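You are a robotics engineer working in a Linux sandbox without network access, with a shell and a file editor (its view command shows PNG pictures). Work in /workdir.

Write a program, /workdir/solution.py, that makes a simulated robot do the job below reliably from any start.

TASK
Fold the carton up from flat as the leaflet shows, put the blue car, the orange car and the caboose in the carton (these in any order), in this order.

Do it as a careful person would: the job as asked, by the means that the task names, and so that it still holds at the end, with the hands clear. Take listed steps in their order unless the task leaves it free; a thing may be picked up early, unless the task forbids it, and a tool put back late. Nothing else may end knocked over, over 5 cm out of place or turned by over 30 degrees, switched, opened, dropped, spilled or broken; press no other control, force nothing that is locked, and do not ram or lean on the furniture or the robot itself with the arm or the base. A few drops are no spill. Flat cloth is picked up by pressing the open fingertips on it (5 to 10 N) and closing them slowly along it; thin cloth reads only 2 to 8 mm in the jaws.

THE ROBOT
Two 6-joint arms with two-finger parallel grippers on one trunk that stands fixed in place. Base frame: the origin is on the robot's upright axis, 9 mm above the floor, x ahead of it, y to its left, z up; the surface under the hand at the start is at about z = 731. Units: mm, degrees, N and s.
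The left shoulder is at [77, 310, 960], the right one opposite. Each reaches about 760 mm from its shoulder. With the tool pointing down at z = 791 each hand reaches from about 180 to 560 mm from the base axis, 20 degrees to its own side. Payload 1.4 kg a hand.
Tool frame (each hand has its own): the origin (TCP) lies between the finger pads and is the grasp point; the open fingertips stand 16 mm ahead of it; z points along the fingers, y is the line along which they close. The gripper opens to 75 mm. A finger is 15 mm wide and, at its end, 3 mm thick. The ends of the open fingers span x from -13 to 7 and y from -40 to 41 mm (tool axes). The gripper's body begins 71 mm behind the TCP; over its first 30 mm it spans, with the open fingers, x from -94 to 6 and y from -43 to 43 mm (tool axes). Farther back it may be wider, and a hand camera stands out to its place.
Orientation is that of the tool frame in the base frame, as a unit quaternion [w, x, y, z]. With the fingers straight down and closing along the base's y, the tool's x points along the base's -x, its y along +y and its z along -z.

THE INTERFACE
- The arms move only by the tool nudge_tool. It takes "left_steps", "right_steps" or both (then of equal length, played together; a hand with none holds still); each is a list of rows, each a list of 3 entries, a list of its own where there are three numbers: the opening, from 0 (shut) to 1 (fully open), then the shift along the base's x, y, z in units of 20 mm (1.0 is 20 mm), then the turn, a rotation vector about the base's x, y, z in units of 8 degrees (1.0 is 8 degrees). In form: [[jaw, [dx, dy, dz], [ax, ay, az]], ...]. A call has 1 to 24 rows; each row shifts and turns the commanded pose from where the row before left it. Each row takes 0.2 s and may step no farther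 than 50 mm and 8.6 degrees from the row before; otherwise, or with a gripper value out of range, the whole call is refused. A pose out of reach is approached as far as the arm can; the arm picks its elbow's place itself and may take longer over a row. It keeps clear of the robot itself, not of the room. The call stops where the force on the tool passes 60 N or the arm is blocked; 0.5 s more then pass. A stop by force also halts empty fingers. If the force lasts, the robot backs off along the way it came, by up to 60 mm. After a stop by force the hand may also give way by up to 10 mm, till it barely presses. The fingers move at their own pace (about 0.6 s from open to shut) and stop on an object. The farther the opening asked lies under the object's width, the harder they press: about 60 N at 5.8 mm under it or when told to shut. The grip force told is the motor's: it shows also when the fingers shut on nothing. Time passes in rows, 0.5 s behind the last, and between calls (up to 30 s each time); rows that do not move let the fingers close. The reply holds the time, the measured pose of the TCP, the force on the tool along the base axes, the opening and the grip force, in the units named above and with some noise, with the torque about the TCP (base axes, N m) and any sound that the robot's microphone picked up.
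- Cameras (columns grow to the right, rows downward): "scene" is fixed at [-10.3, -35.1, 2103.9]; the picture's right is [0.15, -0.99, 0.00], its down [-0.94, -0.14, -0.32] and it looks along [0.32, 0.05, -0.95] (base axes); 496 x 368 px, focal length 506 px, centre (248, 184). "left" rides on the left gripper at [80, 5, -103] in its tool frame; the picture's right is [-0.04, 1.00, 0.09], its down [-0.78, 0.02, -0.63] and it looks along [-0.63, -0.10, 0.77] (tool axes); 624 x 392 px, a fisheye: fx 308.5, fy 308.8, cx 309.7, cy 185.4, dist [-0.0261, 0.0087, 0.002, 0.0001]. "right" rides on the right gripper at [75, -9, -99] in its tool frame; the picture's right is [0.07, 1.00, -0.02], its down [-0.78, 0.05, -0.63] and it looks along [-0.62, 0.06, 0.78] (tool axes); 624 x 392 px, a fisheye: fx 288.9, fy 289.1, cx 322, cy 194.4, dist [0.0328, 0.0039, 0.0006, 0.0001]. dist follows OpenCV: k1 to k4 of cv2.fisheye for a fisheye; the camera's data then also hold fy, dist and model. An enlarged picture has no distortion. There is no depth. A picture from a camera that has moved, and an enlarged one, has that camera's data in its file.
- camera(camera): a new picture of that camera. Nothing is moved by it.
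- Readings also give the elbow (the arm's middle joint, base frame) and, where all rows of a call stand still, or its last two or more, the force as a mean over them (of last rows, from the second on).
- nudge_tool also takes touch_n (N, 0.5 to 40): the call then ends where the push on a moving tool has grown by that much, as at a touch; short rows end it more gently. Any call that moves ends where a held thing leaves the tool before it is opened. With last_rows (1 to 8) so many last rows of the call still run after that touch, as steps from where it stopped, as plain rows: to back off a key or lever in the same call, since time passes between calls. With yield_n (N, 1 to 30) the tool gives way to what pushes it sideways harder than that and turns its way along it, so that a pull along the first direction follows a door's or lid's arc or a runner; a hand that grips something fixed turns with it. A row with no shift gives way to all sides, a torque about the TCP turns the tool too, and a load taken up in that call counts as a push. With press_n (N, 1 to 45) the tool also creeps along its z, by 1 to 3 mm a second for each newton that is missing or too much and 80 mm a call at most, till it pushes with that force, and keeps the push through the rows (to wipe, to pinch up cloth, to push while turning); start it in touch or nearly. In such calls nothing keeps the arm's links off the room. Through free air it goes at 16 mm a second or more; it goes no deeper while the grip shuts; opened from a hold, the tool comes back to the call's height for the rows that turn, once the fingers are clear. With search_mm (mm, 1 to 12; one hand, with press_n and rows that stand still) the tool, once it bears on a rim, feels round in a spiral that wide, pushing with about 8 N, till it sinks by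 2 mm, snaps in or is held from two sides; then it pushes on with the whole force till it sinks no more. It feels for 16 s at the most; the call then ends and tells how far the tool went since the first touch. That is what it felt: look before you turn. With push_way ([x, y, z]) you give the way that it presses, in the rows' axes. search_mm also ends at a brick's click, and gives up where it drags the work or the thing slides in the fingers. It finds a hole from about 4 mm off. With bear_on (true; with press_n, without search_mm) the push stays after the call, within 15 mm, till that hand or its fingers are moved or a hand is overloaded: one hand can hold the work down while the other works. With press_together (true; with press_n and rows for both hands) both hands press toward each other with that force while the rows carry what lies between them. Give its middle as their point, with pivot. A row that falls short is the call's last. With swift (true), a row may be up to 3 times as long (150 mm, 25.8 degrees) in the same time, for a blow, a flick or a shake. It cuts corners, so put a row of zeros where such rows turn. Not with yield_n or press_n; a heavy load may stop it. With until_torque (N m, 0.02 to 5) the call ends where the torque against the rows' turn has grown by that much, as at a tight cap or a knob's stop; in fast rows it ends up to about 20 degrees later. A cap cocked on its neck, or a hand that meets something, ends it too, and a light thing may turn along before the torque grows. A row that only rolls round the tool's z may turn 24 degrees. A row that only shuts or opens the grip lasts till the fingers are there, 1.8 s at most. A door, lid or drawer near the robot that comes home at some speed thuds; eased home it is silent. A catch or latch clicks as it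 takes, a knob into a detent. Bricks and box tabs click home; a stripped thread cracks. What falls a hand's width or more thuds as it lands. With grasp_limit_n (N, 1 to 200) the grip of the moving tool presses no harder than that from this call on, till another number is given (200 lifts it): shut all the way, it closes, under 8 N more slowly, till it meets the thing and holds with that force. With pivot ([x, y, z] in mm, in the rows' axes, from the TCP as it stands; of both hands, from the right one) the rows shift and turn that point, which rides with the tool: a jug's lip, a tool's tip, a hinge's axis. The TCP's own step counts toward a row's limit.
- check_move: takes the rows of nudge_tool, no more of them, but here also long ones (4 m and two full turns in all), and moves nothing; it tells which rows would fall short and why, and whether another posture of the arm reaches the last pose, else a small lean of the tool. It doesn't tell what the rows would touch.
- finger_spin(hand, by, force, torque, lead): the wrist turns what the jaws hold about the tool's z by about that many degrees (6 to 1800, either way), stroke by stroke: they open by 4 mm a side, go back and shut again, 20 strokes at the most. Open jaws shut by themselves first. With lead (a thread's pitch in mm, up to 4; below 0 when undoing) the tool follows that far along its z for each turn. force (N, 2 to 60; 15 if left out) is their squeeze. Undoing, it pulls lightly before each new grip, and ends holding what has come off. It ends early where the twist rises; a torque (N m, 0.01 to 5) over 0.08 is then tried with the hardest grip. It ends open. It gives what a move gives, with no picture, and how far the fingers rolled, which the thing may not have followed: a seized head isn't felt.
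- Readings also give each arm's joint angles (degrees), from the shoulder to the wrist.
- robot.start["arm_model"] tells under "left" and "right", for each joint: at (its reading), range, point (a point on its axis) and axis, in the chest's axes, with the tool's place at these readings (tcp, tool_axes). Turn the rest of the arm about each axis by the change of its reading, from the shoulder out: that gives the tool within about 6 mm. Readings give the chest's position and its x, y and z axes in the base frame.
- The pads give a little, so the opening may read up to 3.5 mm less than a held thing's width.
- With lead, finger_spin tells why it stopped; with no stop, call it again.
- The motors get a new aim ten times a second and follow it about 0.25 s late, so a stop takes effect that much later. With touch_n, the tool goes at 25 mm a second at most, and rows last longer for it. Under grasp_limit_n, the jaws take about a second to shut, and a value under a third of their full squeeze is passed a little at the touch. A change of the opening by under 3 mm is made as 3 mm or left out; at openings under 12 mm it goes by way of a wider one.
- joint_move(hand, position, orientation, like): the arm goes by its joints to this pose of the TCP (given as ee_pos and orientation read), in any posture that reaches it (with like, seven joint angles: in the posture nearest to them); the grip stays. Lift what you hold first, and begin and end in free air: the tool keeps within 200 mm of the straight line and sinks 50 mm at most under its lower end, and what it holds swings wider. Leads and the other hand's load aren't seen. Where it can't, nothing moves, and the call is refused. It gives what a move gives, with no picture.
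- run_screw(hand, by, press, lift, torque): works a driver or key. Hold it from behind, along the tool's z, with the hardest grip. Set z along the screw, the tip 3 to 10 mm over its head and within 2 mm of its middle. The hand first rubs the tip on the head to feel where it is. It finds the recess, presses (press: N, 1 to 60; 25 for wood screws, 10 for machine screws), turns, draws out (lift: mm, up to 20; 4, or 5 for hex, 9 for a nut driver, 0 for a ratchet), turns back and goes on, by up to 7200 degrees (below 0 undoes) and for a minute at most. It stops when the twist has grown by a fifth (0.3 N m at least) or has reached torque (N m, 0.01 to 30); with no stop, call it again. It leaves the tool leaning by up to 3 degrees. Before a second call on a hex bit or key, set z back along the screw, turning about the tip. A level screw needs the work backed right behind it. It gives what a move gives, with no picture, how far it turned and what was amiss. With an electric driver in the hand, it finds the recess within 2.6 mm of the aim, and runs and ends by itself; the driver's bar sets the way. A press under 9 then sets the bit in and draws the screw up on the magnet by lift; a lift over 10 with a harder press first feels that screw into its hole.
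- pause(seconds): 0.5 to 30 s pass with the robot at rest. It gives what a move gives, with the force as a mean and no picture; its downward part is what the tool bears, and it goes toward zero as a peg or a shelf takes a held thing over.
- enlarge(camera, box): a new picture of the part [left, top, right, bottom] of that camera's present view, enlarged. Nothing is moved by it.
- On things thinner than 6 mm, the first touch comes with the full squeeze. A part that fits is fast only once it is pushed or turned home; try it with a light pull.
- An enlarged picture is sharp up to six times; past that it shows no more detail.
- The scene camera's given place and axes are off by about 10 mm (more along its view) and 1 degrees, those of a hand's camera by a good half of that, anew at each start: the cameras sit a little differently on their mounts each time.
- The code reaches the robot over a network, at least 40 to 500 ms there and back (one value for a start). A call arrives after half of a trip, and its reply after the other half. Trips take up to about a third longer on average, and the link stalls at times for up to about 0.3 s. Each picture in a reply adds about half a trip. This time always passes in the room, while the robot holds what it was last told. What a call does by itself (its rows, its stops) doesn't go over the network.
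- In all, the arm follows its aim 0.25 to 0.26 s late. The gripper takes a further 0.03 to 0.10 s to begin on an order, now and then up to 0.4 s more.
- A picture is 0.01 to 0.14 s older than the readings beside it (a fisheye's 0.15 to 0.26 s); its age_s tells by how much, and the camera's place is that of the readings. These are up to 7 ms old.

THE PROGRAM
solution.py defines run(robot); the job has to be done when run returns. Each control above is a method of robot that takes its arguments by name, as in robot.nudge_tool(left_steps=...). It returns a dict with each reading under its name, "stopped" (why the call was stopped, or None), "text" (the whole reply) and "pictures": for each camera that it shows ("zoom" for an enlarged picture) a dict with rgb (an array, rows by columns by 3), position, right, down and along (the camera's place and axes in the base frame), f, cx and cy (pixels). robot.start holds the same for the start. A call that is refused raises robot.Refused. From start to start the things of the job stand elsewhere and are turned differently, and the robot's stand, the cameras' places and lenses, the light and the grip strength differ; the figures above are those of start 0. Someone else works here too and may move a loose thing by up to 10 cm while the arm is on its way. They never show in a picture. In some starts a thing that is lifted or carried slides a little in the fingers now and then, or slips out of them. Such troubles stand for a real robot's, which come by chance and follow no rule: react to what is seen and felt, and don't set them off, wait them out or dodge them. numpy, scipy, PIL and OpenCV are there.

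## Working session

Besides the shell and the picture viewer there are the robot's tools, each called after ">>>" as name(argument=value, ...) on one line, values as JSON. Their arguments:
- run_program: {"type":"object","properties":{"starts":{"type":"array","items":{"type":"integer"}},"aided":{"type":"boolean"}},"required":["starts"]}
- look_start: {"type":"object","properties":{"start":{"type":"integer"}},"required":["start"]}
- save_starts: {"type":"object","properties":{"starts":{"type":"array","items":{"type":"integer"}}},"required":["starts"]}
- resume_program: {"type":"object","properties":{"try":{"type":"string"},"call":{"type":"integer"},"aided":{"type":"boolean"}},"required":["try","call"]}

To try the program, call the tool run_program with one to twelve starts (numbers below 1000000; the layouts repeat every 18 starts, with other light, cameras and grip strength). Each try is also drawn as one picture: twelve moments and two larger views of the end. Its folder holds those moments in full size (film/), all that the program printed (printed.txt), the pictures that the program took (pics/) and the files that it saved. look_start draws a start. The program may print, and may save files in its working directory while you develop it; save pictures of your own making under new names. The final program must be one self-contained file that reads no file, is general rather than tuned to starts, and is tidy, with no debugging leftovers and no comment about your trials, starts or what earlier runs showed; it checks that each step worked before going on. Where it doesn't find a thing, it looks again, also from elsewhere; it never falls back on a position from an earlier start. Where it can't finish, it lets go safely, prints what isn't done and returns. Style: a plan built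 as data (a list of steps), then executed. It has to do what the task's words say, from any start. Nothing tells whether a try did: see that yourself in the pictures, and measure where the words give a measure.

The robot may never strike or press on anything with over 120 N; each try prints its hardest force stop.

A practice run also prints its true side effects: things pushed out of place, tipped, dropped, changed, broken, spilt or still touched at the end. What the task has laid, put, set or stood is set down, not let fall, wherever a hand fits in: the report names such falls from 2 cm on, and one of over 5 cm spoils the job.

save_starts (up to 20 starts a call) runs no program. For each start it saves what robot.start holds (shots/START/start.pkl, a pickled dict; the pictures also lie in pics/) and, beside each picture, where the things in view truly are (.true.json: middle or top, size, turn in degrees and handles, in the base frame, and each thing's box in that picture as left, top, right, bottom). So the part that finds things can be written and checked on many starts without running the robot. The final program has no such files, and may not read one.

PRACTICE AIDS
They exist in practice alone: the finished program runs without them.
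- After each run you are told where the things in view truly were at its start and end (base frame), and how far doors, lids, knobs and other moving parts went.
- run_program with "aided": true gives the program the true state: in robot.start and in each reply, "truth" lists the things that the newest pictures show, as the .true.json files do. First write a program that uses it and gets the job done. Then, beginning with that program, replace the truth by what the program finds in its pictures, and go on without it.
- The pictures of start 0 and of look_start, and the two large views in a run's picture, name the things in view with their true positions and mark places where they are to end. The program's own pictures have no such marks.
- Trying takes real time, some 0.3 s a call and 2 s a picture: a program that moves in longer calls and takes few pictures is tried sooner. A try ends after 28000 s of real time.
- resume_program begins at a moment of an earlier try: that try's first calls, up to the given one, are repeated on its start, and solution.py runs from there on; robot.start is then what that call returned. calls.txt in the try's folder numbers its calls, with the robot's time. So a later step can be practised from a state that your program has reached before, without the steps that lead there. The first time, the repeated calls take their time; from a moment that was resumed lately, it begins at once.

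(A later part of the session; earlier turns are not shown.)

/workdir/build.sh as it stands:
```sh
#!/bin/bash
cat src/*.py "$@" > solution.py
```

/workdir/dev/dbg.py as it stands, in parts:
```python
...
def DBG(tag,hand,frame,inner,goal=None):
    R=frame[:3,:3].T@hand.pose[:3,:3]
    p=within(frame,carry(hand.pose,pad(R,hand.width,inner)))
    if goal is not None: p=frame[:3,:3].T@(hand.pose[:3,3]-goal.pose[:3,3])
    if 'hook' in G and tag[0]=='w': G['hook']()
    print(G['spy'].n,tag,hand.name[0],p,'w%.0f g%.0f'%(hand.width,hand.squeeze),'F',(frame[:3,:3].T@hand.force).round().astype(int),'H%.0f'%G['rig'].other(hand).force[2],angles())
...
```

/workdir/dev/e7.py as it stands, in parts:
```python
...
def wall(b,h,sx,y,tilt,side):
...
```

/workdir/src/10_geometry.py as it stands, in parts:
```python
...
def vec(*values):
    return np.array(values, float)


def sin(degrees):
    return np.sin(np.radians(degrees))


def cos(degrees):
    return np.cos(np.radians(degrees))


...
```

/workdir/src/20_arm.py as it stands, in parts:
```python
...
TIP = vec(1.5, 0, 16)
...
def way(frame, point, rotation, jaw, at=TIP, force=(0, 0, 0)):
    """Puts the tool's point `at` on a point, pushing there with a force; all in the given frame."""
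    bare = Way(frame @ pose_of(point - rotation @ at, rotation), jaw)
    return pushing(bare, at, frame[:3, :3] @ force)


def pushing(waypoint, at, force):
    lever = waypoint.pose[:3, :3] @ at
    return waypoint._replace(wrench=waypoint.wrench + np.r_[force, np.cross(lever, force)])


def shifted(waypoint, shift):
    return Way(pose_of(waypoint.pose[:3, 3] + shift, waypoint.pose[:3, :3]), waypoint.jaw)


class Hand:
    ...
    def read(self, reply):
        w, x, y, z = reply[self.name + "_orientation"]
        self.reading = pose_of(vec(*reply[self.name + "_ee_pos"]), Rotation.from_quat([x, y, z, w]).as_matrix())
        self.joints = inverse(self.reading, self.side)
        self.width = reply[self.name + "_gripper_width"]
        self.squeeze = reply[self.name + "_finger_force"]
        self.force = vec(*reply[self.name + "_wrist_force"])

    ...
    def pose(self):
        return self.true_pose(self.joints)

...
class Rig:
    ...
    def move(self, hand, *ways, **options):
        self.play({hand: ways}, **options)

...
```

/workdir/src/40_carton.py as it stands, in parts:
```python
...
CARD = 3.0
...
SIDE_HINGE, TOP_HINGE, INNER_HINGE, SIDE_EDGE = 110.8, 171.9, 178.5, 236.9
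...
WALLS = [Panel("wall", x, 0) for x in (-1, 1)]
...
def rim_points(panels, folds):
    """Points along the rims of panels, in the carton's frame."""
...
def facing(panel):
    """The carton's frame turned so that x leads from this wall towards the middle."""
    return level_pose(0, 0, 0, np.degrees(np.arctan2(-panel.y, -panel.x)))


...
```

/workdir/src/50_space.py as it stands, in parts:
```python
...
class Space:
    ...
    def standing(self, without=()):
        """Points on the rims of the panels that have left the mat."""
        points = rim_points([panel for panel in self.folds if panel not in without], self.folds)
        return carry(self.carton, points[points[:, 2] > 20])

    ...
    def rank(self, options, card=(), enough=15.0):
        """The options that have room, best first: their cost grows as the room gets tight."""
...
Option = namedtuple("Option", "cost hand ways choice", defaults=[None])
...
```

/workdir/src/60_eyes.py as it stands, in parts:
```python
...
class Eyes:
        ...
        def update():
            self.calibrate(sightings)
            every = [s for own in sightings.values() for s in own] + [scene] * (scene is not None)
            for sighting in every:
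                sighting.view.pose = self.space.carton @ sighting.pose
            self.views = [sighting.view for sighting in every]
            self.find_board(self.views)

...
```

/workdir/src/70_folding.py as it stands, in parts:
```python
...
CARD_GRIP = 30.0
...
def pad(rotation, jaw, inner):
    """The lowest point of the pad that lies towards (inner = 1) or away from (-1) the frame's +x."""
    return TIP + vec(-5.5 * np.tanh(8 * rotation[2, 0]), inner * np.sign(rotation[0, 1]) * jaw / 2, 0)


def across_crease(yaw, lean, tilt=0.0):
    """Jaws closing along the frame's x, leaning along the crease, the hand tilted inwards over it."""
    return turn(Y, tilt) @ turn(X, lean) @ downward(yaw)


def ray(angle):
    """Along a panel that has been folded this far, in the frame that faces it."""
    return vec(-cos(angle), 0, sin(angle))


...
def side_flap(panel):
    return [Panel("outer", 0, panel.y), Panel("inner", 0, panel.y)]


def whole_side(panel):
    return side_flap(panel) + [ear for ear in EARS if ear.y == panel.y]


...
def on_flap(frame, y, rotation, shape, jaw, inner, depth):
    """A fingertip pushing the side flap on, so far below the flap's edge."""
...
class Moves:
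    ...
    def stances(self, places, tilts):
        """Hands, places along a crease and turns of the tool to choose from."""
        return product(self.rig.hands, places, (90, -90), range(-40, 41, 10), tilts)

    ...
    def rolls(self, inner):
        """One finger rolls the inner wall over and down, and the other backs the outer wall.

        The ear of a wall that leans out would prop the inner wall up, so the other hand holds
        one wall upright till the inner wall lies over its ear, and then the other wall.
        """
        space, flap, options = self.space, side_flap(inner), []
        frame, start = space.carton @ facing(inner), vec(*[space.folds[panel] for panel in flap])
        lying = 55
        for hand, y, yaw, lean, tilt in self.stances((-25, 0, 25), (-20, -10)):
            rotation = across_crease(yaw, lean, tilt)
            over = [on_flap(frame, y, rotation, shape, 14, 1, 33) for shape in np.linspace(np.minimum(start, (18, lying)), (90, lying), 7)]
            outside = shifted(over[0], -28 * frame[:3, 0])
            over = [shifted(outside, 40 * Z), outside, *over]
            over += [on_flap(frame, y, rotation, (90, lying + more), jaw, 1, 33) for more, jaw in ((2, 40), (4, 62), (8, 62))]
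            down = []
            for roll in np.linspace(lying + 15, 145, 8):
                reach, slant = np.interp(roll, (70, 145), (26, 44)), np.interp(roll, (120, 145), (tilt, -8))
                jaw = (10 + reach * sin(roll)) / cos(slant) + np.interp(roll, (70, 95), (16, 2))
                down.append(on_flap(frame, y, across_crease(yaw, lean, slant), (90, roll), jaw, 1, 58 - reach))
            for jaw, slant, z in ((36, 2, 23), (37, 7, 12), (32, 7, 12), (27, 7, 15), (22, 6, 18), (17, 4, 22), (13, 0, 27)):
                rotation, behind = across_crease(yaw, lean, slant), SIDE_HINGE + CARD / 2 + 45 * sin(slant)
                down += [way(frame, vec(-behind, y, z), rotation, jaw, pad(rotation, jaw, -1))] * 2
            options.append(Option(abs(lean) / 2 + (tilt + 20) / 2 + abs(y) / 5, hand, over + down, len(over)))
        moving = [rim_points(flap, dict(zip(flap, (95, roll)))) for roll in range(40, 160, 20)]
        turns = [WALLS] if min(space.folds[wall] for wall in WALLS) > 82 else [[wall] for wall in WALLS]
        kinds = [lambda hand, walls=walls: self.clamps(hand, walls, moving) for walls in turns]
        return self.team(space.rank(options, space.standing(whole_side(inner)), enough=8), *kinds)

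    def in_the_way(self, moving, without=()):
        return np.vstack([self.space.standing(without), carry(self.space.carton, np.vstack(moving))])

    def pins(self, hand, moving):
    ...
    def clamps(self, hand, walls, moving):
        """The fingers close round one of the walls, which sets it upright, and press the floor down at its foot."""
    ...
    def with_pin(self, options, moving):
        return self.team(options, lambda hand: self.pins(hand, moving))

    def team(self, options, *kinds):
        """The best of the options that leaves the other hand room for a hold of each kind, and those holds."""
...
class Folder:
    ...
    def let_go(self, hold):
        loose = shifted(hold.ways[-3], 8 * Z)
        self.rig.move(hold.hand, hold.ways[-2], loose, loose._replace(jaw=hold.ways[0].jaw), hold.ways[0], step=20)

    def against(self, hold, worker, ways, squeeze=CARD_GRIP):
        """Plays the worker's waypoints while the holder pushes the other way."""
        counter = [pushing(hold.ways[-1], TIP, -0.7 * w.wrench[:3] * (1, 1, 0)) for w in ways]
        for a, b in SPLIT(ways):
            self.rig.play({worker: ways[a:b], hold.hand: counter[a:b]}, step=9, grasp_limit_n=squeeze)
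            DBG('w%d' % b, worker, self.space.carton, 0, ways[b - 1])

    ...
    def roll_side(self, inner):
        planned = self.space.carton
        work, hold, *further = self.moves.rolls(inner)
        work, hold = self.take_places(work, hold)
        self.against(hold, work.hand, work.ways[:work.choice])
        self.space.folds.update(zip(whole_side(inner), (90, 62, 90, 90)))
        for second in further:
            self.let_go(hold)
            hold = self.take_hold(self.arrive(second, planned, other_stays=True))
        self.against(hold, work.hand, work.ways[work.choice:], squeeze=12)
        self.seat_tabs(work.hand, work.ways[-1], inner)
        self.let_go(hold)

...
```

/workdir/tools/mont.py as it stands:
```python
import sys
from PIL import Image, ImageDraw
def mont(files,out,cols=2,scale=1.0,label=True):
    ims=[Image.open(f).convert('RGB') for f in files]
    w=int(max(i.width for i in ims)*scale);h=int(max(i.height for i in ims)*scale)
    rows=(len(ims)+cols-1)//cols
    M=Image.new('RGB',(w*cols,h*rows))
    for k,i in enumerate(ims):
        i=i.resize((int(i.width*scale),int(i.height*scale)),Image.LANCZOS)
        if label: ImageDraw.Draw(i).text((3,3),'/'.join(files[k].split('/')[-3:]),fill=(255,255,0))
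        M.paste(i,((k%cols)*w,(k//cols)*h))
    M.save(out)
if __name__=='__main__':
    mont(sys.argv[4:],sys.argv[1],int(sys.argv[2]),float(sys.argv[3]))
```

```bash
cd /workdir && cat runs/053_start0/printed.txt | cut -c1-170
```

```text
== Panel(kind='inner', x=0, y=1)
  -> r cost 11 [-91. -75.  14.] z [0. 0.] x [-0. -1.]
251 hold r [ 1.6  1.2 -2.2] w9 g9 F [ 1  2 20] H-3 bw=59 fw=86 lbe=78 lfe=81 low=42 lwt=33 rbe=81 rfe=79 row=29 rwt=33 c=(405, 27, 741, -94)
  -> l cost 0 [ -0. 240.  34.] z [  0. -19.] x [-1. -0.]
257 w4 l [-1.3 -1.6 -2.2] w14 g0 F [ 0  1 -3] H17 lfe=83 low=41 row=28
258 w8 l [-2.8 -1.8 -1.1] w14 g0 F [-4  1 -2] H17 lbe=89 lfe=88 liw=3 low=78 lwt=44 row=29
259 w12 l [-2.9 -2.8  1.4] w45 g0 F [2 0 5] H18 lbe=105 lfe=89 liw=6 low=83 lwt=63 rfe=80
  -> r cost 18 [ 97. -70.  16.] z [ 0. 19.] x [ 0.  -0.9]
267 hold r [-7.1 -5.4 -8.7] w7 g11 F [ 0 -2 22] H4 bw=87 fw=80 lbe=89 lfe=88 liw=7 low=82 lwt=64 row=30 c=(404, 27, 741, -94)
268 w4 l [-2.6 -2.1  2.9] w48 g1 F [-3  1  6] H23 lbe=90 lfe=99 liw=12 low=89 lwt=76
269 w8 l [-2.4 -2.4  1.5] w37 g2 F [-7  2  4] H23 bw=88 fw=86 lfe=92 liw=37 low=90 lwt=99 row=26
270 w12 l [-3.2 -2.6  2. ] w33 g1 F [-5  2  6] H24 lfe=91 liw=54 rbe=82
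271 w16 l [-2.5 -1.6  0.6] w25 g13 F [ 7 -4  3] H22 lfe=90 liw=65 low=89 lwt=96 row=27
272 w20 l [-2.7 -3.3 -2.7] w20 g26 F [ 8 -3 -2] H23 fw=85 liw=85 lwt=82
273 w22 l [-2.3 -2.4 -2.9] w18 g26 F [-4  1 -2] H24 fw=84 liw=92 lwt=78 row=28 c=(405, 27, 742, -94)
275 seat l [ -3.3 103.4   3.5] w20 g12 F [ 4 -2 18] H22 row=29 c=(404, 27, 741, -94)
  ! 276 stopped in row 6 (left hand): the held thing left the tool; the commanded pose is now the measured one
279 seat l [ -5.7 108.8   9.7] w9 g24 F [ 2 -1 30] H22 liw=103 low=90 lwt=77 rbe=83 rfe=79 row=31 c=(405, 28, 741, -94)
  ! 282 heard: click, click
282 seat l [ -2.  107.7   0.5] w9 g14 F [-1 -1 20] H23 liw=100 lwt=81 c=(404, 28, 741, -94)
284 off l [  2.1 105.4  81.9] w26 g0 F [ 1  0 -2] H22 liw=99 lwt=80
290 t515 LOOK [86, 88, 90, 90, 79, 83, 31, 90, 179, 33] fw=86 c=(404, 28, 741, -95)
== Panel(kind='inner', x=0, y=-1)
  -> l cost 12 [-84.  55.  15.] z [  0. -10.] x [-0.  1.]
297 hold l [-2.   0.3 -2. ] w5 g0 F [ 3 -3 16] H-3 c=(403, 27, 741, -94)
  -> r cost 0 [  -0. -240.   33.] z [ 0. 19.] x [-1.  0.]
303 w4 r [-1.4  4.9 -1.3] w16 g0 F [-1 -1 -4] H17 rbe=84 rfe=80 riw=2 row=32 rwt=38
304 w8 r [-1.2  4.4  2.1] w16 g0 F [-6 -4  1] H16 rbe=89 rfe=88 riw=3 row=78 rwt=43
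305 w12 r [-1.5  5.5  2.5] w45 g0 F [-1  0  4] H15 rfe=89 riw=7 row=82 rwt=63
306 w4 r [-2.9  6.  12.4] w48 g0 F [-2 -4 22] H14 fw=87 rbe=90 rfe=90 riw=8 row=90
307 w8 r [-2.5  3.8  4.4] w38 g1 F [-5 -4  6] H16 riw=32 rwt=100
308 w12 r [-3.1  3.1  4.5] w34 g2 F [-5 -5  5] H17 riw=51 rwt=99
309 w16 r [-2.8  2.3  0.5] w25 g12 F [6 4 2] H17 riw=67 rwt=94
310 w20 r [-1.   3.5 -1.4] w19 g26 F [-2 -1 -4] H17 riw=86 row=89 rwt=82 c=(404, 28, 742, -94)
311 w22 r [-1.   3.6 -2.9] w19 g29 F [ 4  3 -5] H19 riw=87 row=90 rwt=81 c=(405, 28, 742, -94)
313 seat r [  -1.3 -101.4    5.3] w20 g9 F [ 1  0 17] H17 row=89 c=(405, 28, 741, -94)
316 seat r [  -0.9 -103.2   -0.3] w15 g7 F [ 0 -1 12] H17 fw=88 riw=103 row=90 rwt=71 c=(405, 28, 741, -93)
  ! 318 stopped in row 3 (left hand): the held thing left the tool; the commanded pose is now the measured one
320 seat r [   1.  -107.1   -1.1] w9 g10 F [-4  1 16] H20 fw=90 riw=105 rwt=75 c=(406, 29, 741, -93)
323 seat r [  -3.1 -109.3    8.4] w9 g38 F [ 1  2 37] H20 riw=102 rwt=79
  ! 324 heard: click, click
  ! 324 stopped in row 2 (right hand): the force on the tool passed its limit at 118 N (the readings are from after the stop); the commanded pose is now the measured one
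TROUBLE stopped in row 2 (right hand): the force on the tool passed its limit at 118 N (the readings are from after the stop); the commanded pose is now the measured one
329 t581 LOOK [90, 89, 90, 90, 90, 90, 90, 90, 179, 179] bw=89 lwt=81 riw=99 rwt=80 c=(407, 28, 741, -94)
```

```bash
cd /workdir && cat runs/054_start0/printed.txt | cut -c1-150 | head -70
```

```text
== Panel(kind='inner', x=0, y=1)
  -> r cost 12 [-91. -55.  15.] z [ 0. 10.] x [-0. -1.]
252 hold r [-0.9 -3.1 -2.3] w5 g1 F [-3 -2 15] H-4 bw=59 fw=85 lbe=78 lfe=81 low=39 lwt=33 rbe=81 rfe=79 row=32 rwt=33 c=(407, 27, 741, -95)
  -> l cost 0 [ -0. 240.  34.] z [  0. -19.] x [-1. -0.]
258 w4 l [-1.9 -2.9 -3.6] w14 g0 F [ 2  0 -4] H14 
259 w8 l [-2.4 -2.2 -1.7] w14 g0 F [-4  2 -1] H15 lbe=90 lfe=88 liw=3 low=79 lwt=44 row=33
260 w12 l [-2.5 -3.8  1.9] w62 g0 F [-1  0  5] H15 lbe=102 liw=7 low=81 lwt=64
  -> r cost 21 [ 97. -70.  16.] z [ 0. 19.] x [ 0.  -0.9]
268 hold r [-6.2 -3.3 -8.3] w6 g9 F [-2 -2 20] H4 bw=87 fw=79 lbe=89 liw=8 low=80 row=31 c=(406, 27, 741, -95)
269 w4 l [-2.3 -2.8  1.9] w50 g1 F [0 1 7] H21 lbe=90 lfe=103 liw=12 low=89 lwt=77 rbe=82
270 w8 l [-2.9 -2.4  1.1] w35 g2 F [-2  1  5] H21 bw=88 fw=86 lfe=90 liw=41 lwt=98 row=25
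271 w12 l [-2.5 -2.5  2.3] w35 g1 F [-1  1  5] H20 liw=57 low=90 lwt=99
272 w16 l [-2.1 -4.1 -1.2] w30 g8 F [ 3 -2  2] H21 lfe=91 liw=65 lwt=95 row=26
273 w20 l [-1.2 -5.1 -5.8] w26 g10 F [ 7 -5 -6] H22 lfe=90 liw=67 low=89 c=(406, 28, 742, -95)
274 w22 l [-0.8 -3.4 -4.3] w22 g9 F [ 3 -1 -4] H22 row=27 c=(406, 28, 741, -95)
275 seat l [-1.7 99.5 14.7] w22 g12 F [ 0  2 23] H20 rbe=83
277 up l [ -0.2 102.4  22.3] w21 g20 F [ 9 -3 -4] H20 fw=85 liw=71 lwt=92 row=28
278 seat l [-1.8 99.3 13.5] w22 g11 F [ 0  2 21] H20 
280 up l [ -0.4 102.1  20.7] w23 g5 F [ 8 -5 -6] H21 liw=72 lwt=91 row=29 c=(406, 28, 743, -95)
281 seat l [-1.6 99.3 11.6] w23 g10 F [ 1  2 18] H21 liw=73 c=(406, 28, 741, -95)
283 up l [ -1.1 102.5  21.3] w21 g4 F [-3  0 -5] H20 bw=89 liw=77 lwt=88
284 seat l [-2.3 99.8 12.7] w21 g13 F [ 1  4 24] H21 liw=78 lwt=87 rbe=84 row=30
286 up l [ -0.3 103.3  21. ] w21 g0 F [ 7 -2 -2] H21 liw=82 lwt=84 c=(405, 28, 741, -95)
287 seat l [ -2.  100.5  12.9] w19 g14 F [ 0  3 25] H21 liw=85 lwt=83 rfe=77
289 up l [ -0.8 103.2  19. ] w20 g3 F [ 3 -2 -7] H20 liw=88 lwt=80 c=(405, 28, 743, -95)
290 seat l [ -2.1 101.   10.7] w18 g13 F [ 4  2 19] H21 liw=93 lwt=77 c=(405, 28, 741, -95)
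292 up l [ -1.5 104.2  18.6] w16 g3 F [ 8 -4 -7] H22 liw=99 lwt=73 row=31 c=(405, 28, 744, -95)
293 seat l [ -2.5 104.8  10.3] w11 g19 F [ 0  0 21] H21 liw=109 low=90 lwt=70 c=(405, 28, 741, -95)
295 up l [ -1.2 105.7  20.1] w13 g0 F [ 7 -2 -3] H20 lwt=69
296 off l [  1.2 104.2  79.4] w26 g0 F [ 5 -2 -4] H20 
302 t545 LOOK [84, 89, 90, 90, 77, 84, 31, 90, 178, 33] fw=84 lwt=70
== Panel(kind='inner', x=0, y=-1)
  -> l cost 13 [-84.  70.  15.] z [  0. -10.] x [-0.  1.]
309 hold l [-4.2  1.7 -1.6] w5 g1 F [ 0  1 13] H-3 bw=88 fw=86 rbe=82 row=24 c=(403, 28, 741, -95)
  -> r cost 0 [  -0. -240.   34.] z [ 0. 19.] x [-1.  0.]
315 w4 r [ 0.7  2.9 -0.7] w14 g0 F [ 0  0 -4] H15 fw=85 liw=108 riw=3 row=29 rwt=40
316 w8 r [-0.6  3.2  0.8] w14 g0 F [-6 -3  1] H11 fw=86 rfe=76 riw=0 row=21 rwt=39
317 w12 r [-1.4  2.6 -0.1] w62 g0 F [ 5  2 -1] H15 row=24
318 w4 r [-2.4 -2.9 -1.2] w48 g0 F [-7 -4  1] H14 row=25
319 w8 r [ 1.3 -0.2  0.3] w38 g0 F [-6 -4  1] H15 fw=85 rbe=85 row=26
320 w12 r [0.7 2.5 2. ] w38 g0 F [-6 -7  1] H15 rbe=86
321 w16 r [-2.1  0.4 -1.9] w28 g0 F [ 6  5 -3] H14 
322 w20 r [-2.2 -2.  -2. ] w16 g0 F [ 7  6 -3] H15 rbe=85
323 w22 r [-1.8 -2.9 -1.9] w12 g0 F [ 7  6 -3] H16 rbe=86
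324 seat r [ -4.3 -98.4  13.1] w4 g12 F [ 3  1 15] H15 rbe=96
326 up r [  -1.6 -108.8   24.9] w13 g0 F [ 6  6 -1] H14 rbe=88
327 seat r [ -2.3 -94.1  17. ] w5 g13 F [ 0  0 20] H15 rbe=98
329 up r [  -0.2 -108.3   25.3] w13 g0 F [ 5  6 -3] H14 rbe=88
330 seat r [ -1.6 -94.6  16.4] w5 g14 F [ 1  0 20] H13 rbe=98
332 up r [  -1.  -109.    24.7] w13 g0 F [ 6  5 -3] H12 rbe=88
333 seat r [ -2.  -93.2  18.3] w5 g18 F [ 0  0 25] H11 rbe=100
335 up r [  -1.5 -108.7   25. ] w13 g0 F [ 6  5 -2] H12 rbe=88
336 seat r [ -2.7 -92.9  17.4] w5 g15 F [-1  0 22] H13 rbe=100
338 up r [  -0.5 -108.5   24.6] w13 g0 F [ 7  5 -3] H13 rbe=88
339 seat r [ -3.  -94.3  18.8] w5 g20 F [ 0 -1 26] H10 liw=107 rbe=99
341 up r [  -1.2 -109.4   24.5] w13 g0 F [ 6  6 -2] H13 rbe=88
342 seat r [ -2.8 -94.7  18.6] w5 g20 F [ 1 -1 27] H12 rbe=99
344 up r [  -0.1 -109.3   24.8] w12 g0 F [ 7  6 -3] H13 rbe=88
345 off r [   3.8 -105.6   80.7] w26 g0 F [ 1  1 -3] H14 
351 t643 LOOK [85, 90, 90, 90, 76, 86, 27, 90, 177, 40] bw=90 rbe=86 row=27
```

```bash
cd /workdir && for r in 045 046; do echo == $r; cat runs/${r}_*/printed.txt | cut -c1-150 | tail -22; done; cat dev/t3.py dev/t4.py
```

```text
== 045
229 (34, 0, 24) r [-79.7   3.   21.8] w34 g1 F [-3  8  3] bw=88 fw=86 lbe=71 lfe=70 rbe=90 rfe=90 riw=51 row=89 rwt=98 c=(352, 21, 755, -77)
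230 (34, 5, 14) r [-83.2   2.8   8.4] w34 g1 F [-1  6  4] riw=61
231 (30, 5, 14) r [-85.3   2.2   8.6] w31 g6 F [2 0 4] riw=65 row=90 rwt=95
  ! 232 stopped in row 2 (right hand): the held thing left the tool; the commanded pose is now the measured one
232 (24, 3, 15) r [-90.8   2.3   9.5] w24 g1 F [ 0 -1  0] fw=85 riw=86 row=89 rwt=81
  ! 233 stopped in row 2 (right hand): the held thing left the tool; the commanded pose is now the measured one
233 (18, 1, 16) r [-94.1   1.8  12.7] w19 g2 F [-2  5  0] fw=84 riw=94 rwt=76 c=(353, 21, 756, -77)
234 (13, 0, 16) r [-100.4    1.4   14. ] w13 g0 F [ 3 -8 -2] bw=87 lfe=69 riw=109 row=90 rwt=69 c=(352, 22, 756, -77)
235 (8, 0, 16) r [-102.5    1.7   13.7] w9 g10 F [ 4 -8  0] riw=110 rwt=70
236 (4, 0, 16) r [-103.3    1.4   14.3] w8 g54 F [ 0  2 -1] c=(352, 21, 756, -77)
237 (4, 0, 16) r [-103.3    1.3   14.3] w8 g53 F [2 3 0] c=(353, 21, 756, -77)
239 (16, 0, 16) r [-97.7   2.2  14. ] w16 g0 F [ 1 -4 -3] riw=109 rwt=69
240 (30, 0, 16) r [-83.3   1.3  15.7] w30 g0 F [-2  4  0] rfe=89 riw=89 row=88 c=(353, 21, 756, -76)
241 (40, 0, 100) r [-75.9   1.1  96.9] w40 g0 F [-1 -2 -4] low=1 rfe=81 riw=57 row=50 rwt=50 c=(352, 21, 756, -77)
== 046
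  ! 229 heard: click, click
229 (0, 4, 10) r [-104.     1.8    9.5] w9 g10 F [ 1  0 17] bw=87 fw=87 lbe=71 lfe=69 rbe=90 rfe=90 riw=99 row=90 rwt=81 c=(352, 21, 756, -77)
230 (15, 6) r [-98.4  -0.4   6.4] w15 g0 F [ 0  1 -3] bw=88 riw=98 c=(352, 21, 755, -77)
231 (15, 24) r [-97.8  -0.8  22.7] w15 g0 F [ 1 -3 -3] 
232 (0, 24) r [-103.2   -0.8   23.9] w9 g31 F [-1  3  0] riw=99 c=(352, 22, 756, -77)
233 (0, 4, 25.5) r [-105.3    3.4   12.2] w9 g31 F [ 0  0 38] 
234 (15, 6) r [-99.1  -1.8   5.8] w15 g0 F [ 2 -7 -3] riw=97 rwt=82 c=(353, 21, 755, -77)
235 (15, 24) r [-99.4  -0.1  23.7] w15 g0 F [ 1 -1 -4] 
236 (0, 24) r [-103.4   -0.9   23.6] w9 g32 F [ 0 -1  0] riw=98 c=(352, 21, 756, -76)
237 (0, 4, 37.4) r [-105.7    3.7   10.1] w9 g32 F [-1  3 48] riw=86 rwt=95
238 (16, 10) r [-99.8   0.6   7.7] w16 g0 F [-1  0 -4] rwt=93 c=(353, 21, 755, -76)
239 (30, 16) r [-85.6   0.6  14.5] w30 g0 F [-1  0 -3] 
240 (40, 100) r [-75.    0.5 100.4] w40 g0 F [ 1 -7  0] 
def roll2(self, inner):
        space, outer = self.space, Panel("outer", 0, inner.y)
        frame, start = space.carton @ facing(outer), vec(space.folds[outer] - 8, space.folds[inner])
        options = []
        for hand, y, yaw, lean, tilt in self.stances((-25, 0, 25), (-20, -10)):
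            rotation = across_crease(yaw, lean, tilt)
            over = [self.side_way(frame, y, rotation, *shape, 14, 1, 32) for shape in np.linspace(start, (90, 55), 6)]
            outside = shifted(over[0], -20 * frame[:3, 0])
            over = [shifted(outside, 40 * Z), outside, *over]
            over += [self.side_way(frame, y, rotation, 90, roll, jaw, 1, 32) for roll, jaw in ((58, 30), (62, 45), (66, 45))]
            down=[]
            for roll in range(70,181,10):
                reach=np.interp(roll,(70,180),(32,52)); t=np.interp(roll,(140,180),(tilt,0))
                jaw=(3+6.6*sin(roll/2)+(reach-6.6)*sin(roll))/cos(t)+2
                down.append(self.side_way(frame, y, across_crease(yaw, lean, t), 90, roll, jaw, 1, reach, effort=roll < 160))
            down += [down[-1]._replace(jaw=6)] * 8 + [down[-1]._replace(jaw=30)] * 3
            down.append(shifted(down[-1], 65 * Z))
            options.append(Option(abs(lean) / 2 + (tilt + 20) / 2 + abs(y) / 5, hand, over + down, len(over)))
        flaps = [outer, inner] + [ear for ear in EARS if ear.y == inner.y]
        moving = carry(space.carton, np.vstack([rim_points([outer, inner], {outer: 95, inner: roll}) for roll in range(40, 160, 20)]))
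        work, first, second = self.team(space.rank(options, space.standing(flaps), enough=8), *[
            lambda hand, wall=wall: self.clamps(hand, wall, np.vstack([space.standing([wall]), moving])) for wall in WALLS])
        pinned = self.take_hold(first)
        self.mover.travel(work.hand, work.ways[0], other_stays=True)
        self.against(first.hand, pinned, work.hand, work.ways[:work.choice], step=10)
        self.let_go(first); DBG('free',first.hand,frame,0)
        pinned = self.take_hold(second, other_stays=True); G['split']=2
        self.against(second.hand, pinned, work.hand, work.ways[work.choice:], step=10)
        self.let_go(second); DBG('free',first.hand,frame,0)
def run(robot):
    rig,space,mover,eyes,f=boot(robot,STATE)
    def true():
        T=G['spy'].T; space.carton=tpose(T['carton']); space.carton[:3,3]+=G['shift']; space.folds=tfolds()
    true(); G['split']=5
    f.raise_side(Panel('outer',0,-1)); true(); save(rig,space,eyes); G['split']=4
    roll2(f,Panel('inner',0,-1))
def run(robot):
    rig,space,mover,eyes,f=boot(robot,STATE); h=rig.right
    T=G['spy'].T; space.carton=tpose(T['carton']); space.carton[:3,3]+=G['shift']; space.folds=tfolds()
    h.command=h.reading; fr=space.carton@facing(Panel('outer',0,-1))
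    def at(w,z,F=0):
        R=across_crease(-90,0,0); return way(fr,vec(-111.3,0,z),R,w,pad(R,max(w,9.6),-1),-F*Z)
    def step(*a,n=3,**k):
        try: rig.move(h,*[at(*a)]*n,step=4,**k)
        except Trouble as e: pass
        DBG(str(a),h,fr,1)
    step(0,4,10,grasp_limit_n=8)
    for lim in (15,22):
        step(15,6,grasp_limit_n=200); step(15,24); step(0,24,n=7,grasp_limit_n=lim); step(0,4,1.7*lim)
    step(16,10,grasp_limit_n=200); step(30,16); step(40,100); rig.hand_view(h)
```

```bash
cd /workdir
python3 - <<'E'
import re
p='src/70_folding.py'; s=open(p).read()
a=s.index("        space, flap, options = self.space, side_flap(inner), []\n        frame, start = space.carton @ facing(inner)")
b=s.index("    def in_the_way(")
s=s[:a]+'''        space, flap, options = self.space, side_flap(inner), []
        frame, crease = space.carton @ facing(inner), vec(-SIDE_HINGE, 0, CARD / 2)
        for hand, y, yaw, lean, tilt in self.stances((-25, 0, 25), (-20, -10)):
            rotation = across_crease(yaw, lean, tilt)
            over = [way(frame, crease + y * Y + 52 * ray(angle) + 4.5 * ray(angle - 90), rotation, 14,
                        pad(rotation, 14, 1), push * ray(angle + 90)) for angle, push in ((18, 0), (28, 4), (38, 5), (50, 4))]
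            outside = shifted(over[0], -75 * frame[:3, 0] + 10 * Z)
            over = [shifted(outside, 45 * Z), outside, *over]
            over += [on_flap(frame, y, rotation, shape, jaw, 1, depth) for *shape, jaw, depth in (
                (62, 46, 14, 58), (76, 51, 14, 44), (90, 55, 14, 33), (90, 57, 40, 33), (90, 59, 62, 33), (90, 63, 62, 33))]
            down = []
            for roll in np.linspace(70, 145, 8):
                reach, slant = np.interp(roll, (70, 145), (26, 44)), np.interp(roll, (120, 145), (tilt, -8))
                jaw = (10 + reach * sin(roll)) / cos(slant) + np.interp(roll, (70, 95), (16, 2))
                down.append(on_flap(frame, y, across_crease(yaw, lean, slant), (90, roll), jaw, 1, 58 - reach))
            for jaw, slant, z in ((35, 0, 23), (34, 5, 13), (30, 5, 13), (24, 3, 14), (18, 1, 15), (13, 1, 17), (13, 1, 36)):
                rotation, behind = across_crease(yaw, lean, slant), SIDE_HINGE + 0.5 + 45 * sin(slant)
                down += [way(frame, vec(-behind, y, z), rotation, jaw, pad(rotation, jaw, -1))] * 3
            options.append(Option(abs(lean) / 2 + (tilt + 20) / 2 + abs(y) / 5, hand, over + down, len(over)))
        moving = [rim_points(flap, dict(zip(flap, (95, roll)))) for roll in range(40, 160, 20)]
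        ranked = space.rank(options, space.standing(whole_side(inner)), enough=8)
        if min(space.folds[wall] for wall in WALLS) > 80:
            return self.with_pin(ranked, moving)
        return self.team(ranked, *[lambda hand, wall=wall: self.clamps(hand, [wall], moving) for wall in WALLS])

'''+s[b:]
a=s.index("        self.against(hold, work.hand, work.ways[work.choice:], squeeze=12)")
s=s[:a]+'''        self.against(hold, work.hand, work.ways[work.choice:], squeeze=50)
        self.seat_tabs(work.hand, work.ways[-1], inner)
        self.let_go(hold)

    def seat_tabs(self, hand, astride, inner):
        """The pads take the doubled wall and wipe down it, which drags the tabs into their slots."""
        rig, clicks = self.rig, self.rig.clicks
        gripped = shifted(astride, 2 * inner.y * self.space.carton[:3, 1])._replace(jaw=0)
        for squeeze in (14, 20, 26, 32):
            rig.move(hand, *[gripped] * 3, grasp_limit_n=squeeze)
            DBG('grip', hand, self.space.carton, 0)
            rig.move(hand, pushing(shifted(gripped, -14 * Z), TIP, -min(1.4 * hand.squeeze, 42) * Z), step=4)
            DBG('seat', hand, self.space.carton, 0)
            eased = shifted(gripped, (hand.pose[2, 3] - gripped.pose[2, 3]) * Z)
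            rig.move(hand, eased, eased, step=15)
            DBG('ease', hand, self.space.carton, 0)
            if rig.clicks > clicks:
                break
            rig.move(hand, *[eased._replace(jaw=astride.jaw)] * 2, astride, step=8)
            DBG('up', hand, self.space.carton, 0)
        rig.move(hand, *[eased._replace(jaw=24)] * 2, shifted(gripped, 50 * Z)._replace(jaw=24), step=25, grasp_limit_n=CARD_GRIP)
        DBG('off', hand, self.space.carton, 0)
        locked = rig.clicks > clicks
        self.space.folds.update(zip(side_flap(inner), (90, 180) if locked else (55, 100)))
'''
open(p,'w').write(s)
E
./build.sh dev/dbg.py dev/state.py dev/t1.py; python3 -c "import solution"
```

```text
(no output)
```

>>> resume_program(try="051_start0", call=242, aided=true)

```text
start 0: the program ran to its end; ended at 571 s after 88 calls; force stops 0; side effects: none; picture: runs/055_start0/film.png
truly, at the start (base frame, mm): carton middle [407.0, 32.0, 741.0], turned -93.0 degrees; blue car middle [557.0, -308.0, 764.0], turned -135.0 degrees; carton inside top [411.0, 32.0, 743.0], turned -93.0 degrees; orange car middle [407.0, -367.0, 762.0], turned 41.0 degrees; caboose middle [376.0, 389.0, 768.0], turned -83.0 degrees; carton right front ear middle [288.0, -106.0, 741.0], turned to -0.0 degrees (shut 90.0, open 0.0); carton right wall top middle [397.0, -143.0, 741.0], turned to 0.0 degrees (shut 90.0, open 0.0); carton right inner wall middle [395.0, -177.0, 741.0], turned to 0.0 degrees (shut 90.0, open 0.0); carton right outer wall middle [399.0, -109.0, 741.0], turned to 0.0 degrees (shut 90.0, open 0.0); carton front wall middle [295.0, 38.0, 741.0], turned to -0.0 degrees (shut 90.0, open 0.0); carton left inner wall middle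 [419.0, 240.0, 741.0], turned to 0.0 degrees (shut 90.0, open 0.0); carton right back ear middle [509.0, -119.0, 741.0], turned to -0.0 degrees (shut 90.0, open 0.0); stock box kit board middle [403.0, 30.0, 735.0], turned -82.0 degrees; carton left front ear middle [305.0, 183.0, 741.0], turned to -0.0 degrees (shut 90.0, open 0.0); carton left wall top middle [417.0, 207.0, 741.0], turned to -0.0 degrees (shut 90.0, open 0.0); carton left outer wall middle [415.0, 173.0, 741.0], turned to 0.0 degrees (shut 90.0, open 0.0)
truly, at the end (base frame, mm): carton middle [406.0, 28.0, 741.0], turned -95.0 degrees; blue car middle [557.0, -308.0, 764.0], turned -135.0 degrees; carton inside top [410.0, 28.0, 743.0], turned -95.0 degrees; orange car middle [407.0, -367.0, 762.0], turned 41.0 degrees; caboose middle [376.0, 389.0, 768.0], turned -83.0 degrees; carton right wall top middle [397.0, -79.0, 803.0], turned to 80.8 degrees (shut 90.0, open 0.0); carton left wall top middle [415.0, 136.0, 803.0], turned to 79.7 degrees (shut 90.0, open 0.0); carton right inner wall middle [397.0, -75.0, 773.0], turned to 98.5 degrees (shut 90.0, open 0.0); carton right outer wall middle [397.0, -82.0, 772.0], turned to 89.6 degrees (shut 90.0, open 0.0); carton left inner wall middle [414.0, 132.0, 774.0], turned to 99.5 degrees (shut 90.0, open 0.0); carton left front ear middle [370.0, 139.0, 771.0], turned to 89.7 degrees (shut 90.0, open 0.0); carton left outer wall middle [415.0, 139.0, 772.0], turned to 89.6 degrees (shut 90.0, open 0.0); carton right front ear middle [352.0, -75.0, 771.0], turned to 89.7 degrees (shut 90.0, open 0.0); carton front wall middle [324.0, 35.0, 772.0], turned to 88.8 degrees (shut 90.0, open 0.0); stock box kit board middle [402.0, 31.0, 735.0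], turned -82.0 degrees; carton back wall middle [488.0, 22.0, 772.0], turned to 88.8 degrees (shut 90.0, open 0.0)
truly, parts that move: carton right front ear turns from 90 (shut) to 0 (open) degrees: -0 at the start, -0 to 90 on the way, 89.7 at the end; carton right wall top turns from 90 (shut) to 0 (open) degrees: 0 at the start, 0 to 99.6 on the way, 80.8 at the end; carton right inner wall turns from 90 (shut) to 0 (open) degrees: 0 at the start, 0 to 110.6 on the way, 98.5 at the end; carton right outer wall turns from 90 (shut) to 0 (open) degrees: 0 at the start, 0 to 90.4 on the way, 89.6 at the end; carton front wall turns from 90 (shut) to 0 (open) degrees: -0 at the start, -0 to 88.8 on the way, 88.8 at the end; carton left inner wall turns from 90 (shut) to 0 (open) degrees: 0 at the start, 0 to 111 on the way, 99.5 at the end; carton right back ear turns from 90 (shut) to 0 (open) degrees: -0 at the start, -0 to 90 on the way, 89.7 at the end; carton left front ear turns from 90 (shut) to 0 (open) degrees: -0 at the start, -0 to 103.4 on the way, 89.7 at the end
 w13 g6 F [ 5 -1 -9] H23 rbe=82 c=(406, 27, 749, -94)
278 grip l [ -0.  105.3  32.1] w12 g11 F [ 7 -3 -7] H24 liw=106 lwt=70
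279 seat l [  0.8 107.8  16.3] w12 g10 F [ 0 -1  3] H22 liw=107 lwt=69 c=(406, 28, 741, -95)
280 ease l [  0.5 107.7  16.9] w9 g13 F [ 5 -2  1] H21 liw=110 lwt=70
281 up l [  1.4 105.8  32.7] w13 g0 F [ 1  1 -4] H22 liw=109 lwt=69
282 grip l [  0.5 107.1  33.1] w9 g26 F [ 5 -1  0] H22 liw=111
  ! 283 heard: click, click
283 seat l [ -3.1 110.6  21.5] w9 g27 F [ 4 -3 35] H21 liw=101 lwt=80
284 ease l [ -0.1 107.3  28.8] w9 g27 F [-4  1 12] H23 liw=100
285 off l [  2.1 106.5  82. ] w24 g0 F [ 1  0 -3] H21 rfe=79
291 t512 LOOK [85, 87, 90, 90, 79, 82, 32, 90, 179, 33] fw=85
== Panel(kind='inner', x=0, y=-1)
  -> l cost 12 [-15.  50.   3.] z [  0. -12.] x [-1.  0.]
298 hold l [-9.4  6.5 -8.8] w0 g35 F [ 1  0 29] H1 
  -> r cost 0 [  -0. -243.   21.] z [ 0. 19.] x [-1.  0.]
304 w4 r [-3.   3.8  0.3] w14 g0 F [ 3 -1 -3] H30 rbe=83 rfe=81 riw=4 row=41 rwt=45
305 w8 r [ 0.1  3.7 -2. ] w14 g0 F [ 0 -1 -3] H32 rbe=88 rfe=88 riw=2 row=79 rwt=36
306 w12 r [0.  6.8 2.2] w62 g0 F [3 1 3] H30 rbe=89 riw=8 rwt=65
307 w4 r [-1.4  3.8  2.6] w48 g1 F [-5 -3  4] H30 rbe=90 rfe=90 riw=10 row=88 rwt=78
308 w8 r [-1.1  3.8  4.4] w38 g1 F [-5 -3  7] H30 riw=32 row=90 rwt=100
309 w12 r [-1.9  3.1  4. ] w34 g2 F [-5 -5  5] H31 riw=53 rwt=99
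310 w16 r [-1.7  1.7  2.9] w29 g2 F [-8 -5  4] H30 riw=59
  ! 311 stopped in row 4 (right hand): the held thing left the tool; the commanded pose is now the measured one
312 w20 r [-1.4  0.8  1.7] w23 g13 F [7 4 5] H37 riw=76 rwt=88
313 w24 r [-0.8  0.9 -0.6] w14 g18 F [6 4 0] H39 riw=102 rwt=71
  ! 314 stopped in row 6 (right hand): the held thing left the tool; the commanded pose is now the measured one
315 w28 r [-0.6  0.6 -5.8] w13 g2 F [0 1 0] H38 riw=103
316 w29 r [-0.5  0.5 -5.1] w13 g1 F [ 0  0 -4] H39 
317 grip r [  -0.1 -106.    31.2] w12 g9 F [ 6  4 -6] H40 riw=106 rwt=70
318 seat r [  -0.3 -106.5   24.4] w12 g11 F [ 0 -1 17] H38 
319 ease r [  -0.7 -105.4   26.1] w12 g9 F [-6 -4  0] H40 
320 up r [  -0.7 -105.9   29. ] w11 g6 F [ -2  -1 -11] H38 riw=108
321 grip r [  -0.2 -106.9   29.4] w9 g17 F [10  7 -5] H40 riw=111 rwt=69
  ! 322 heard: click, click
322 seat r [  -0.7 -108.2   21.4] w10 g20 F [-1 -1 26] H39 riw=100 rwt=81
323 ease r [  -0.5 -106.4   23.7] w9 g18 F [2 1 6] H40 riw=99
324 off r [   2.3 -106.1   81.5] w24 g0 F [ 1  1 -2] H40 riw=98
330 t571 LOOK [89, 87, 90, 90, 90, 90, 90, 90, 179, 179] fw=89
```

```bash
cd /workdir && head -22 runs/055_start0/printed.txt | cut -c1-150; python3 tools/mont.py tmp/m.png 2 1 $(ls runs/055_start0/film/* | tail -2); ls runs/055_start0/film | tail -4
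```

```text
== Panel(kind='inner', x=0, y=1)
  -> r cost 13 [-91. -55.  15.] z [ 0. 10.] x [-0. -1.]
252 hold r [-1.5 -2.8 -2.1] w7 g1 F [ 0  1 16] H-4 bw=59 fw=85 lbe=78 lfe=81 low=43 lwt=33 rbe=81 rfe=80 row=34 rwt=33 c=(406, 27, 741, -94)
  -> l cost 0 [  0. 243.  21.] z [  0. -19.] x [-1. -0.]
258 w4 l [-2.2 -4.8  1. ] w14 g0 F [ 3  0 -4] H13 lfe=82 liw=3 low=44 lwt=43
259 w8 l [-1.6 -1.2 -2.4] w14 g0 F [ 0  2 -4] H13 lbe=86 lfe=88 low=77 lwt=39
260 w12 l [-1.9 -3.   3.5] w62 g0 F [-1 -1  4] H14 lbe=102 lfe=89 liw=6 low=82 lwt=61
  -> r cost 19 [ 97. -70.  16.] z [ 0. 19.] x [ 0.  -0.9]
268 hold r [-5.  -3.9 -7.7] w6 g2 F [-2 -2 17] H4 bw=87 fw=78 lbe=89 lfe=88 liw=7 low=81 lwt=62 row=32 c=(405, 27, 741, -94)
269 w4 l [-2.2 -1.9  4.1] w48 g1 F [0 0 8] H16 lbe=90 lfe=103 liw=11 low=89 lwt=75
270 w8 l [-3.5 -2.9  3.6] w36 g1 F [-7  1  6] H19 fw=86 lfe=91 liw=40 low=90 lwt=96 row=29
271 w12 l [-3.1 -2.1  4.4] w33 g1 F [-7  3  5] H18 lfe=90 liw=56 low=89 lwt=98 row=28
272 w16 l [-2.8 -1.5  3.7] w29 g2 F [1 0 4] H18 liw=61 low=90
  ! 273 stopped in row 4 (left hand): the held thing left the tool; the commanded pose is now the measured one
274 w20 l [-2.7 -1.7  2.1] w24 g1 F [-7  2  4] H21 fw=85 liw=81 low=89 lwt=83 row=32
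275 w24 l [-2.1 -1.3 -0.5] w14 g13 F [ 3 -1  0] H22 fw=84 lfe=91 liw=103 low=90 lwt=70
276 w28 l [-0.8 -1.9 -4.8] w13 g6 F [  1  -1 -10] H24 lfe=90 liw=104 lwt=71 rfe=78 c=(406, 27, 748, -94)
277 w29 l [-0.6 -1.9 -4.3] w13 g6 F [ 5 -1 -9] H23 rbe=82 c=(406, 27, 749, -94)
278 grip l [ -0.  105.3  32.1] w12 g11 F [ 7 -3 -7] H24 liw=106 lwt=70
279 seat l [  0.8 107.8  16.3] w12 g10 F [ 0 -1  3] H22 liw=107 lwt=69 c=(406, 28, 741, -95)
280 ease l [  0.5 107.7  16.9] w9 g13 F [ 5 -2  1] H21 liw=110 lwt=70
281 up l [  1.4 105.8  32.7] w13 g0 F [ 1  1 -4] H22 liw=109 lwt=69
08_570s.png
09_570s.png
10_571s.png
11_571s.png
```

View /workdir/runs/055_start0/film.png

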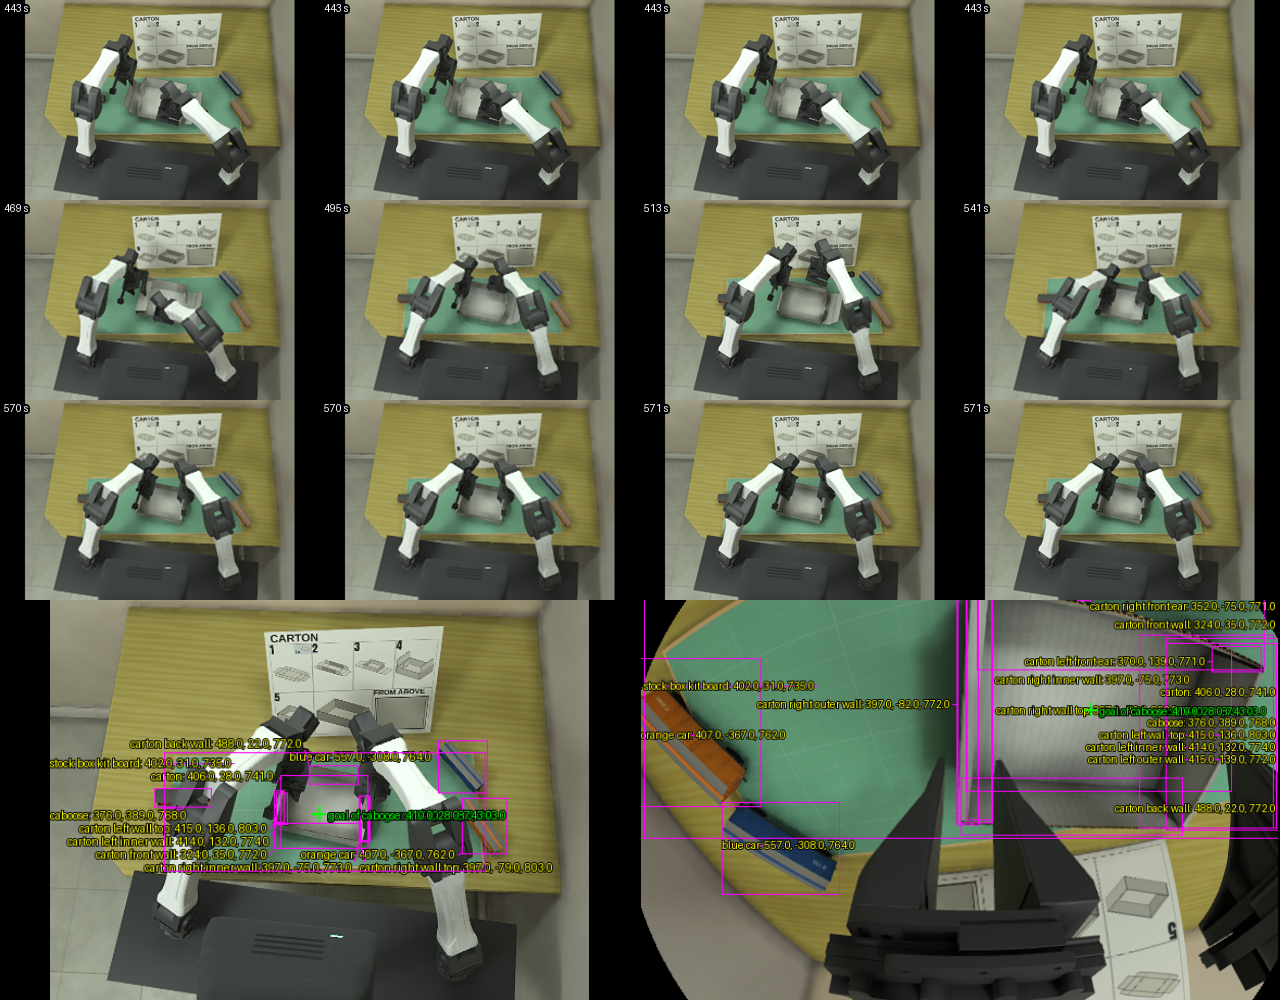

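```bash
cd /workdir
python3 - <<'E'
p='src/70_folding.py'; s=open(p).read()
s=s.replace("(18, 1, 15), (13, 1, 17), (13, 1, 36)):","(18, 1, 15), (13, 1, 16), (7, 1, 16)):")
a=s.index("        self.seat_tabs(work.hand, work.ways[-1], inner)")
s=s[:a]+'''        locked = self.seat_tabs(work.hand, work.ways[-1], self.space.carton @ facing(inner))
        self.let_go(hold)
        self.space.folds.update(zip(side_flap(inner), (90, 180) if locked else (50, 105)))

    def seat_tabs(self, hand, closed, frame):
        """The pads wipe down the doubled wall till its tabs click, and the fingertips then press it home."""
        rig, clicks = self.rig, self.rig.clicks

        def astride(rise, jaw, inward=-0.5):
            return shifted(closed, rise * Z + inward * frame[:3, 0])._replace(jaw=jaw)

        rise = 0
        for squeeze in (20, 24, 28, 32):
            rig.move(hand, *[astride(rise, 15)] * 2, astride(22, 15), *[astride(22, 0)] * 3, step=10, grasp_limit_n=squeeze)
            DBG('grip', hand, self.space.carton, 0)
            rig.move(hand, pushing(astride(7, 0), TIP, -min(1.4 * hand.squeeze, 42) * Z), step=4)
            DBG('seat', hand, self.space.carton, 0)
            rise = hand.pose[2, 3] - closed.pose[2, 3] + 5
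            rig.move(hand, *[astride(rise, 0)] * 2, step=15)
            if rig.clicks > clicks:
                break
        rig.move(hand, *[astride(rise, 22)] * 2, astride(62, 22), step=25, grasp_limit_n=CARD_GRIP)
        if rig.clicks > clicks:
            on_top = astride(48, 0, 1)
            rig.move(hand, *[astride(62, 0, 1)] * 3, on_top, pushing(on_top, TIP, -8 * Z), pushing(on_top, TIP, -28 * Z), step=5)
            DBG('top', hand, self.space.carton, 0)
            rig.move(hand, on_top, astride(75, 0), step=10)
        DBG('off', hand, self.space.carton, 0)
        return rig.clicks > clicks
'''
open(p,'w').write(s)
E
cat tmp/a.py; ./build.sh dev/dbg.py dev/t1.py; python3 -c "import solution"
(OMP_NUM_THREADS=1 python3 tmp/a.py 0 1 2 3 4 5 6 7 8 > tmp/fa.txt 2>&1 &) ; (OMP_NUM_THREADS=1 python3 tmp/a.py 9 10 11 12 13 14 15 16 17 > tmp/fb.txt 2>&1 &)
```

```text
exec(open('tools/dry.py').read())
_team=Moves.team; LOG=[]
def team(self,*a):
    r=_team(self,*a); LOG.append('%s%s'%(r[0].hand.name[0],'+'.join('%.0f'%o.cost for o in r))); return r
Moves.team=team
_p=Moves.pinches
def pinches(self,p):
    r=_p(self,p); LOG.append('P%s%.0f'%(r[0].hand.name[0],r[0].cost) if r else 'P-'); return r
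Moves.pinches=pinches
for a in sys.argv[1:]:
    s,*d=map(int,a.split(',')); rig,space,mover,f=dry(s); t=time.time(); LOG.clear()
    if d: space.carton=space.board@level_pose(d[0],d[1],0,d[2])
    for fn,p,after in [(f.raise_wall,w,{w:70}) for w in WALLS]+[(f.tuck_ear,e,{e:77}) for e in EARS]+[(f.raise_side,w,dict(zip(side_flap(w),(54,30)))) for w in OUTERS]+[(f.roll_side,i,dict(zip(whole_side(i)+WALLS,(90,180,90,90,87,87)))) for i in INNERS]:
        try: fn(p)
        except Trouble as e:
            LOG.append('FAIL(%s %d %d: %s)'%(*p,str(e)[:12] if not isinstance(e,NoRoom) else '')); space.folds.update(after)
            for h in rig.hands: rig.move(h,Way(pose_of(vec(270,h.side*300,980),downward()),75))
    print(a,space.carton[:2,3].round(),round(yaw_of(space.carton)),' '.join(LOG),'%.0fs'%(time.time()-t),flush=True)
```

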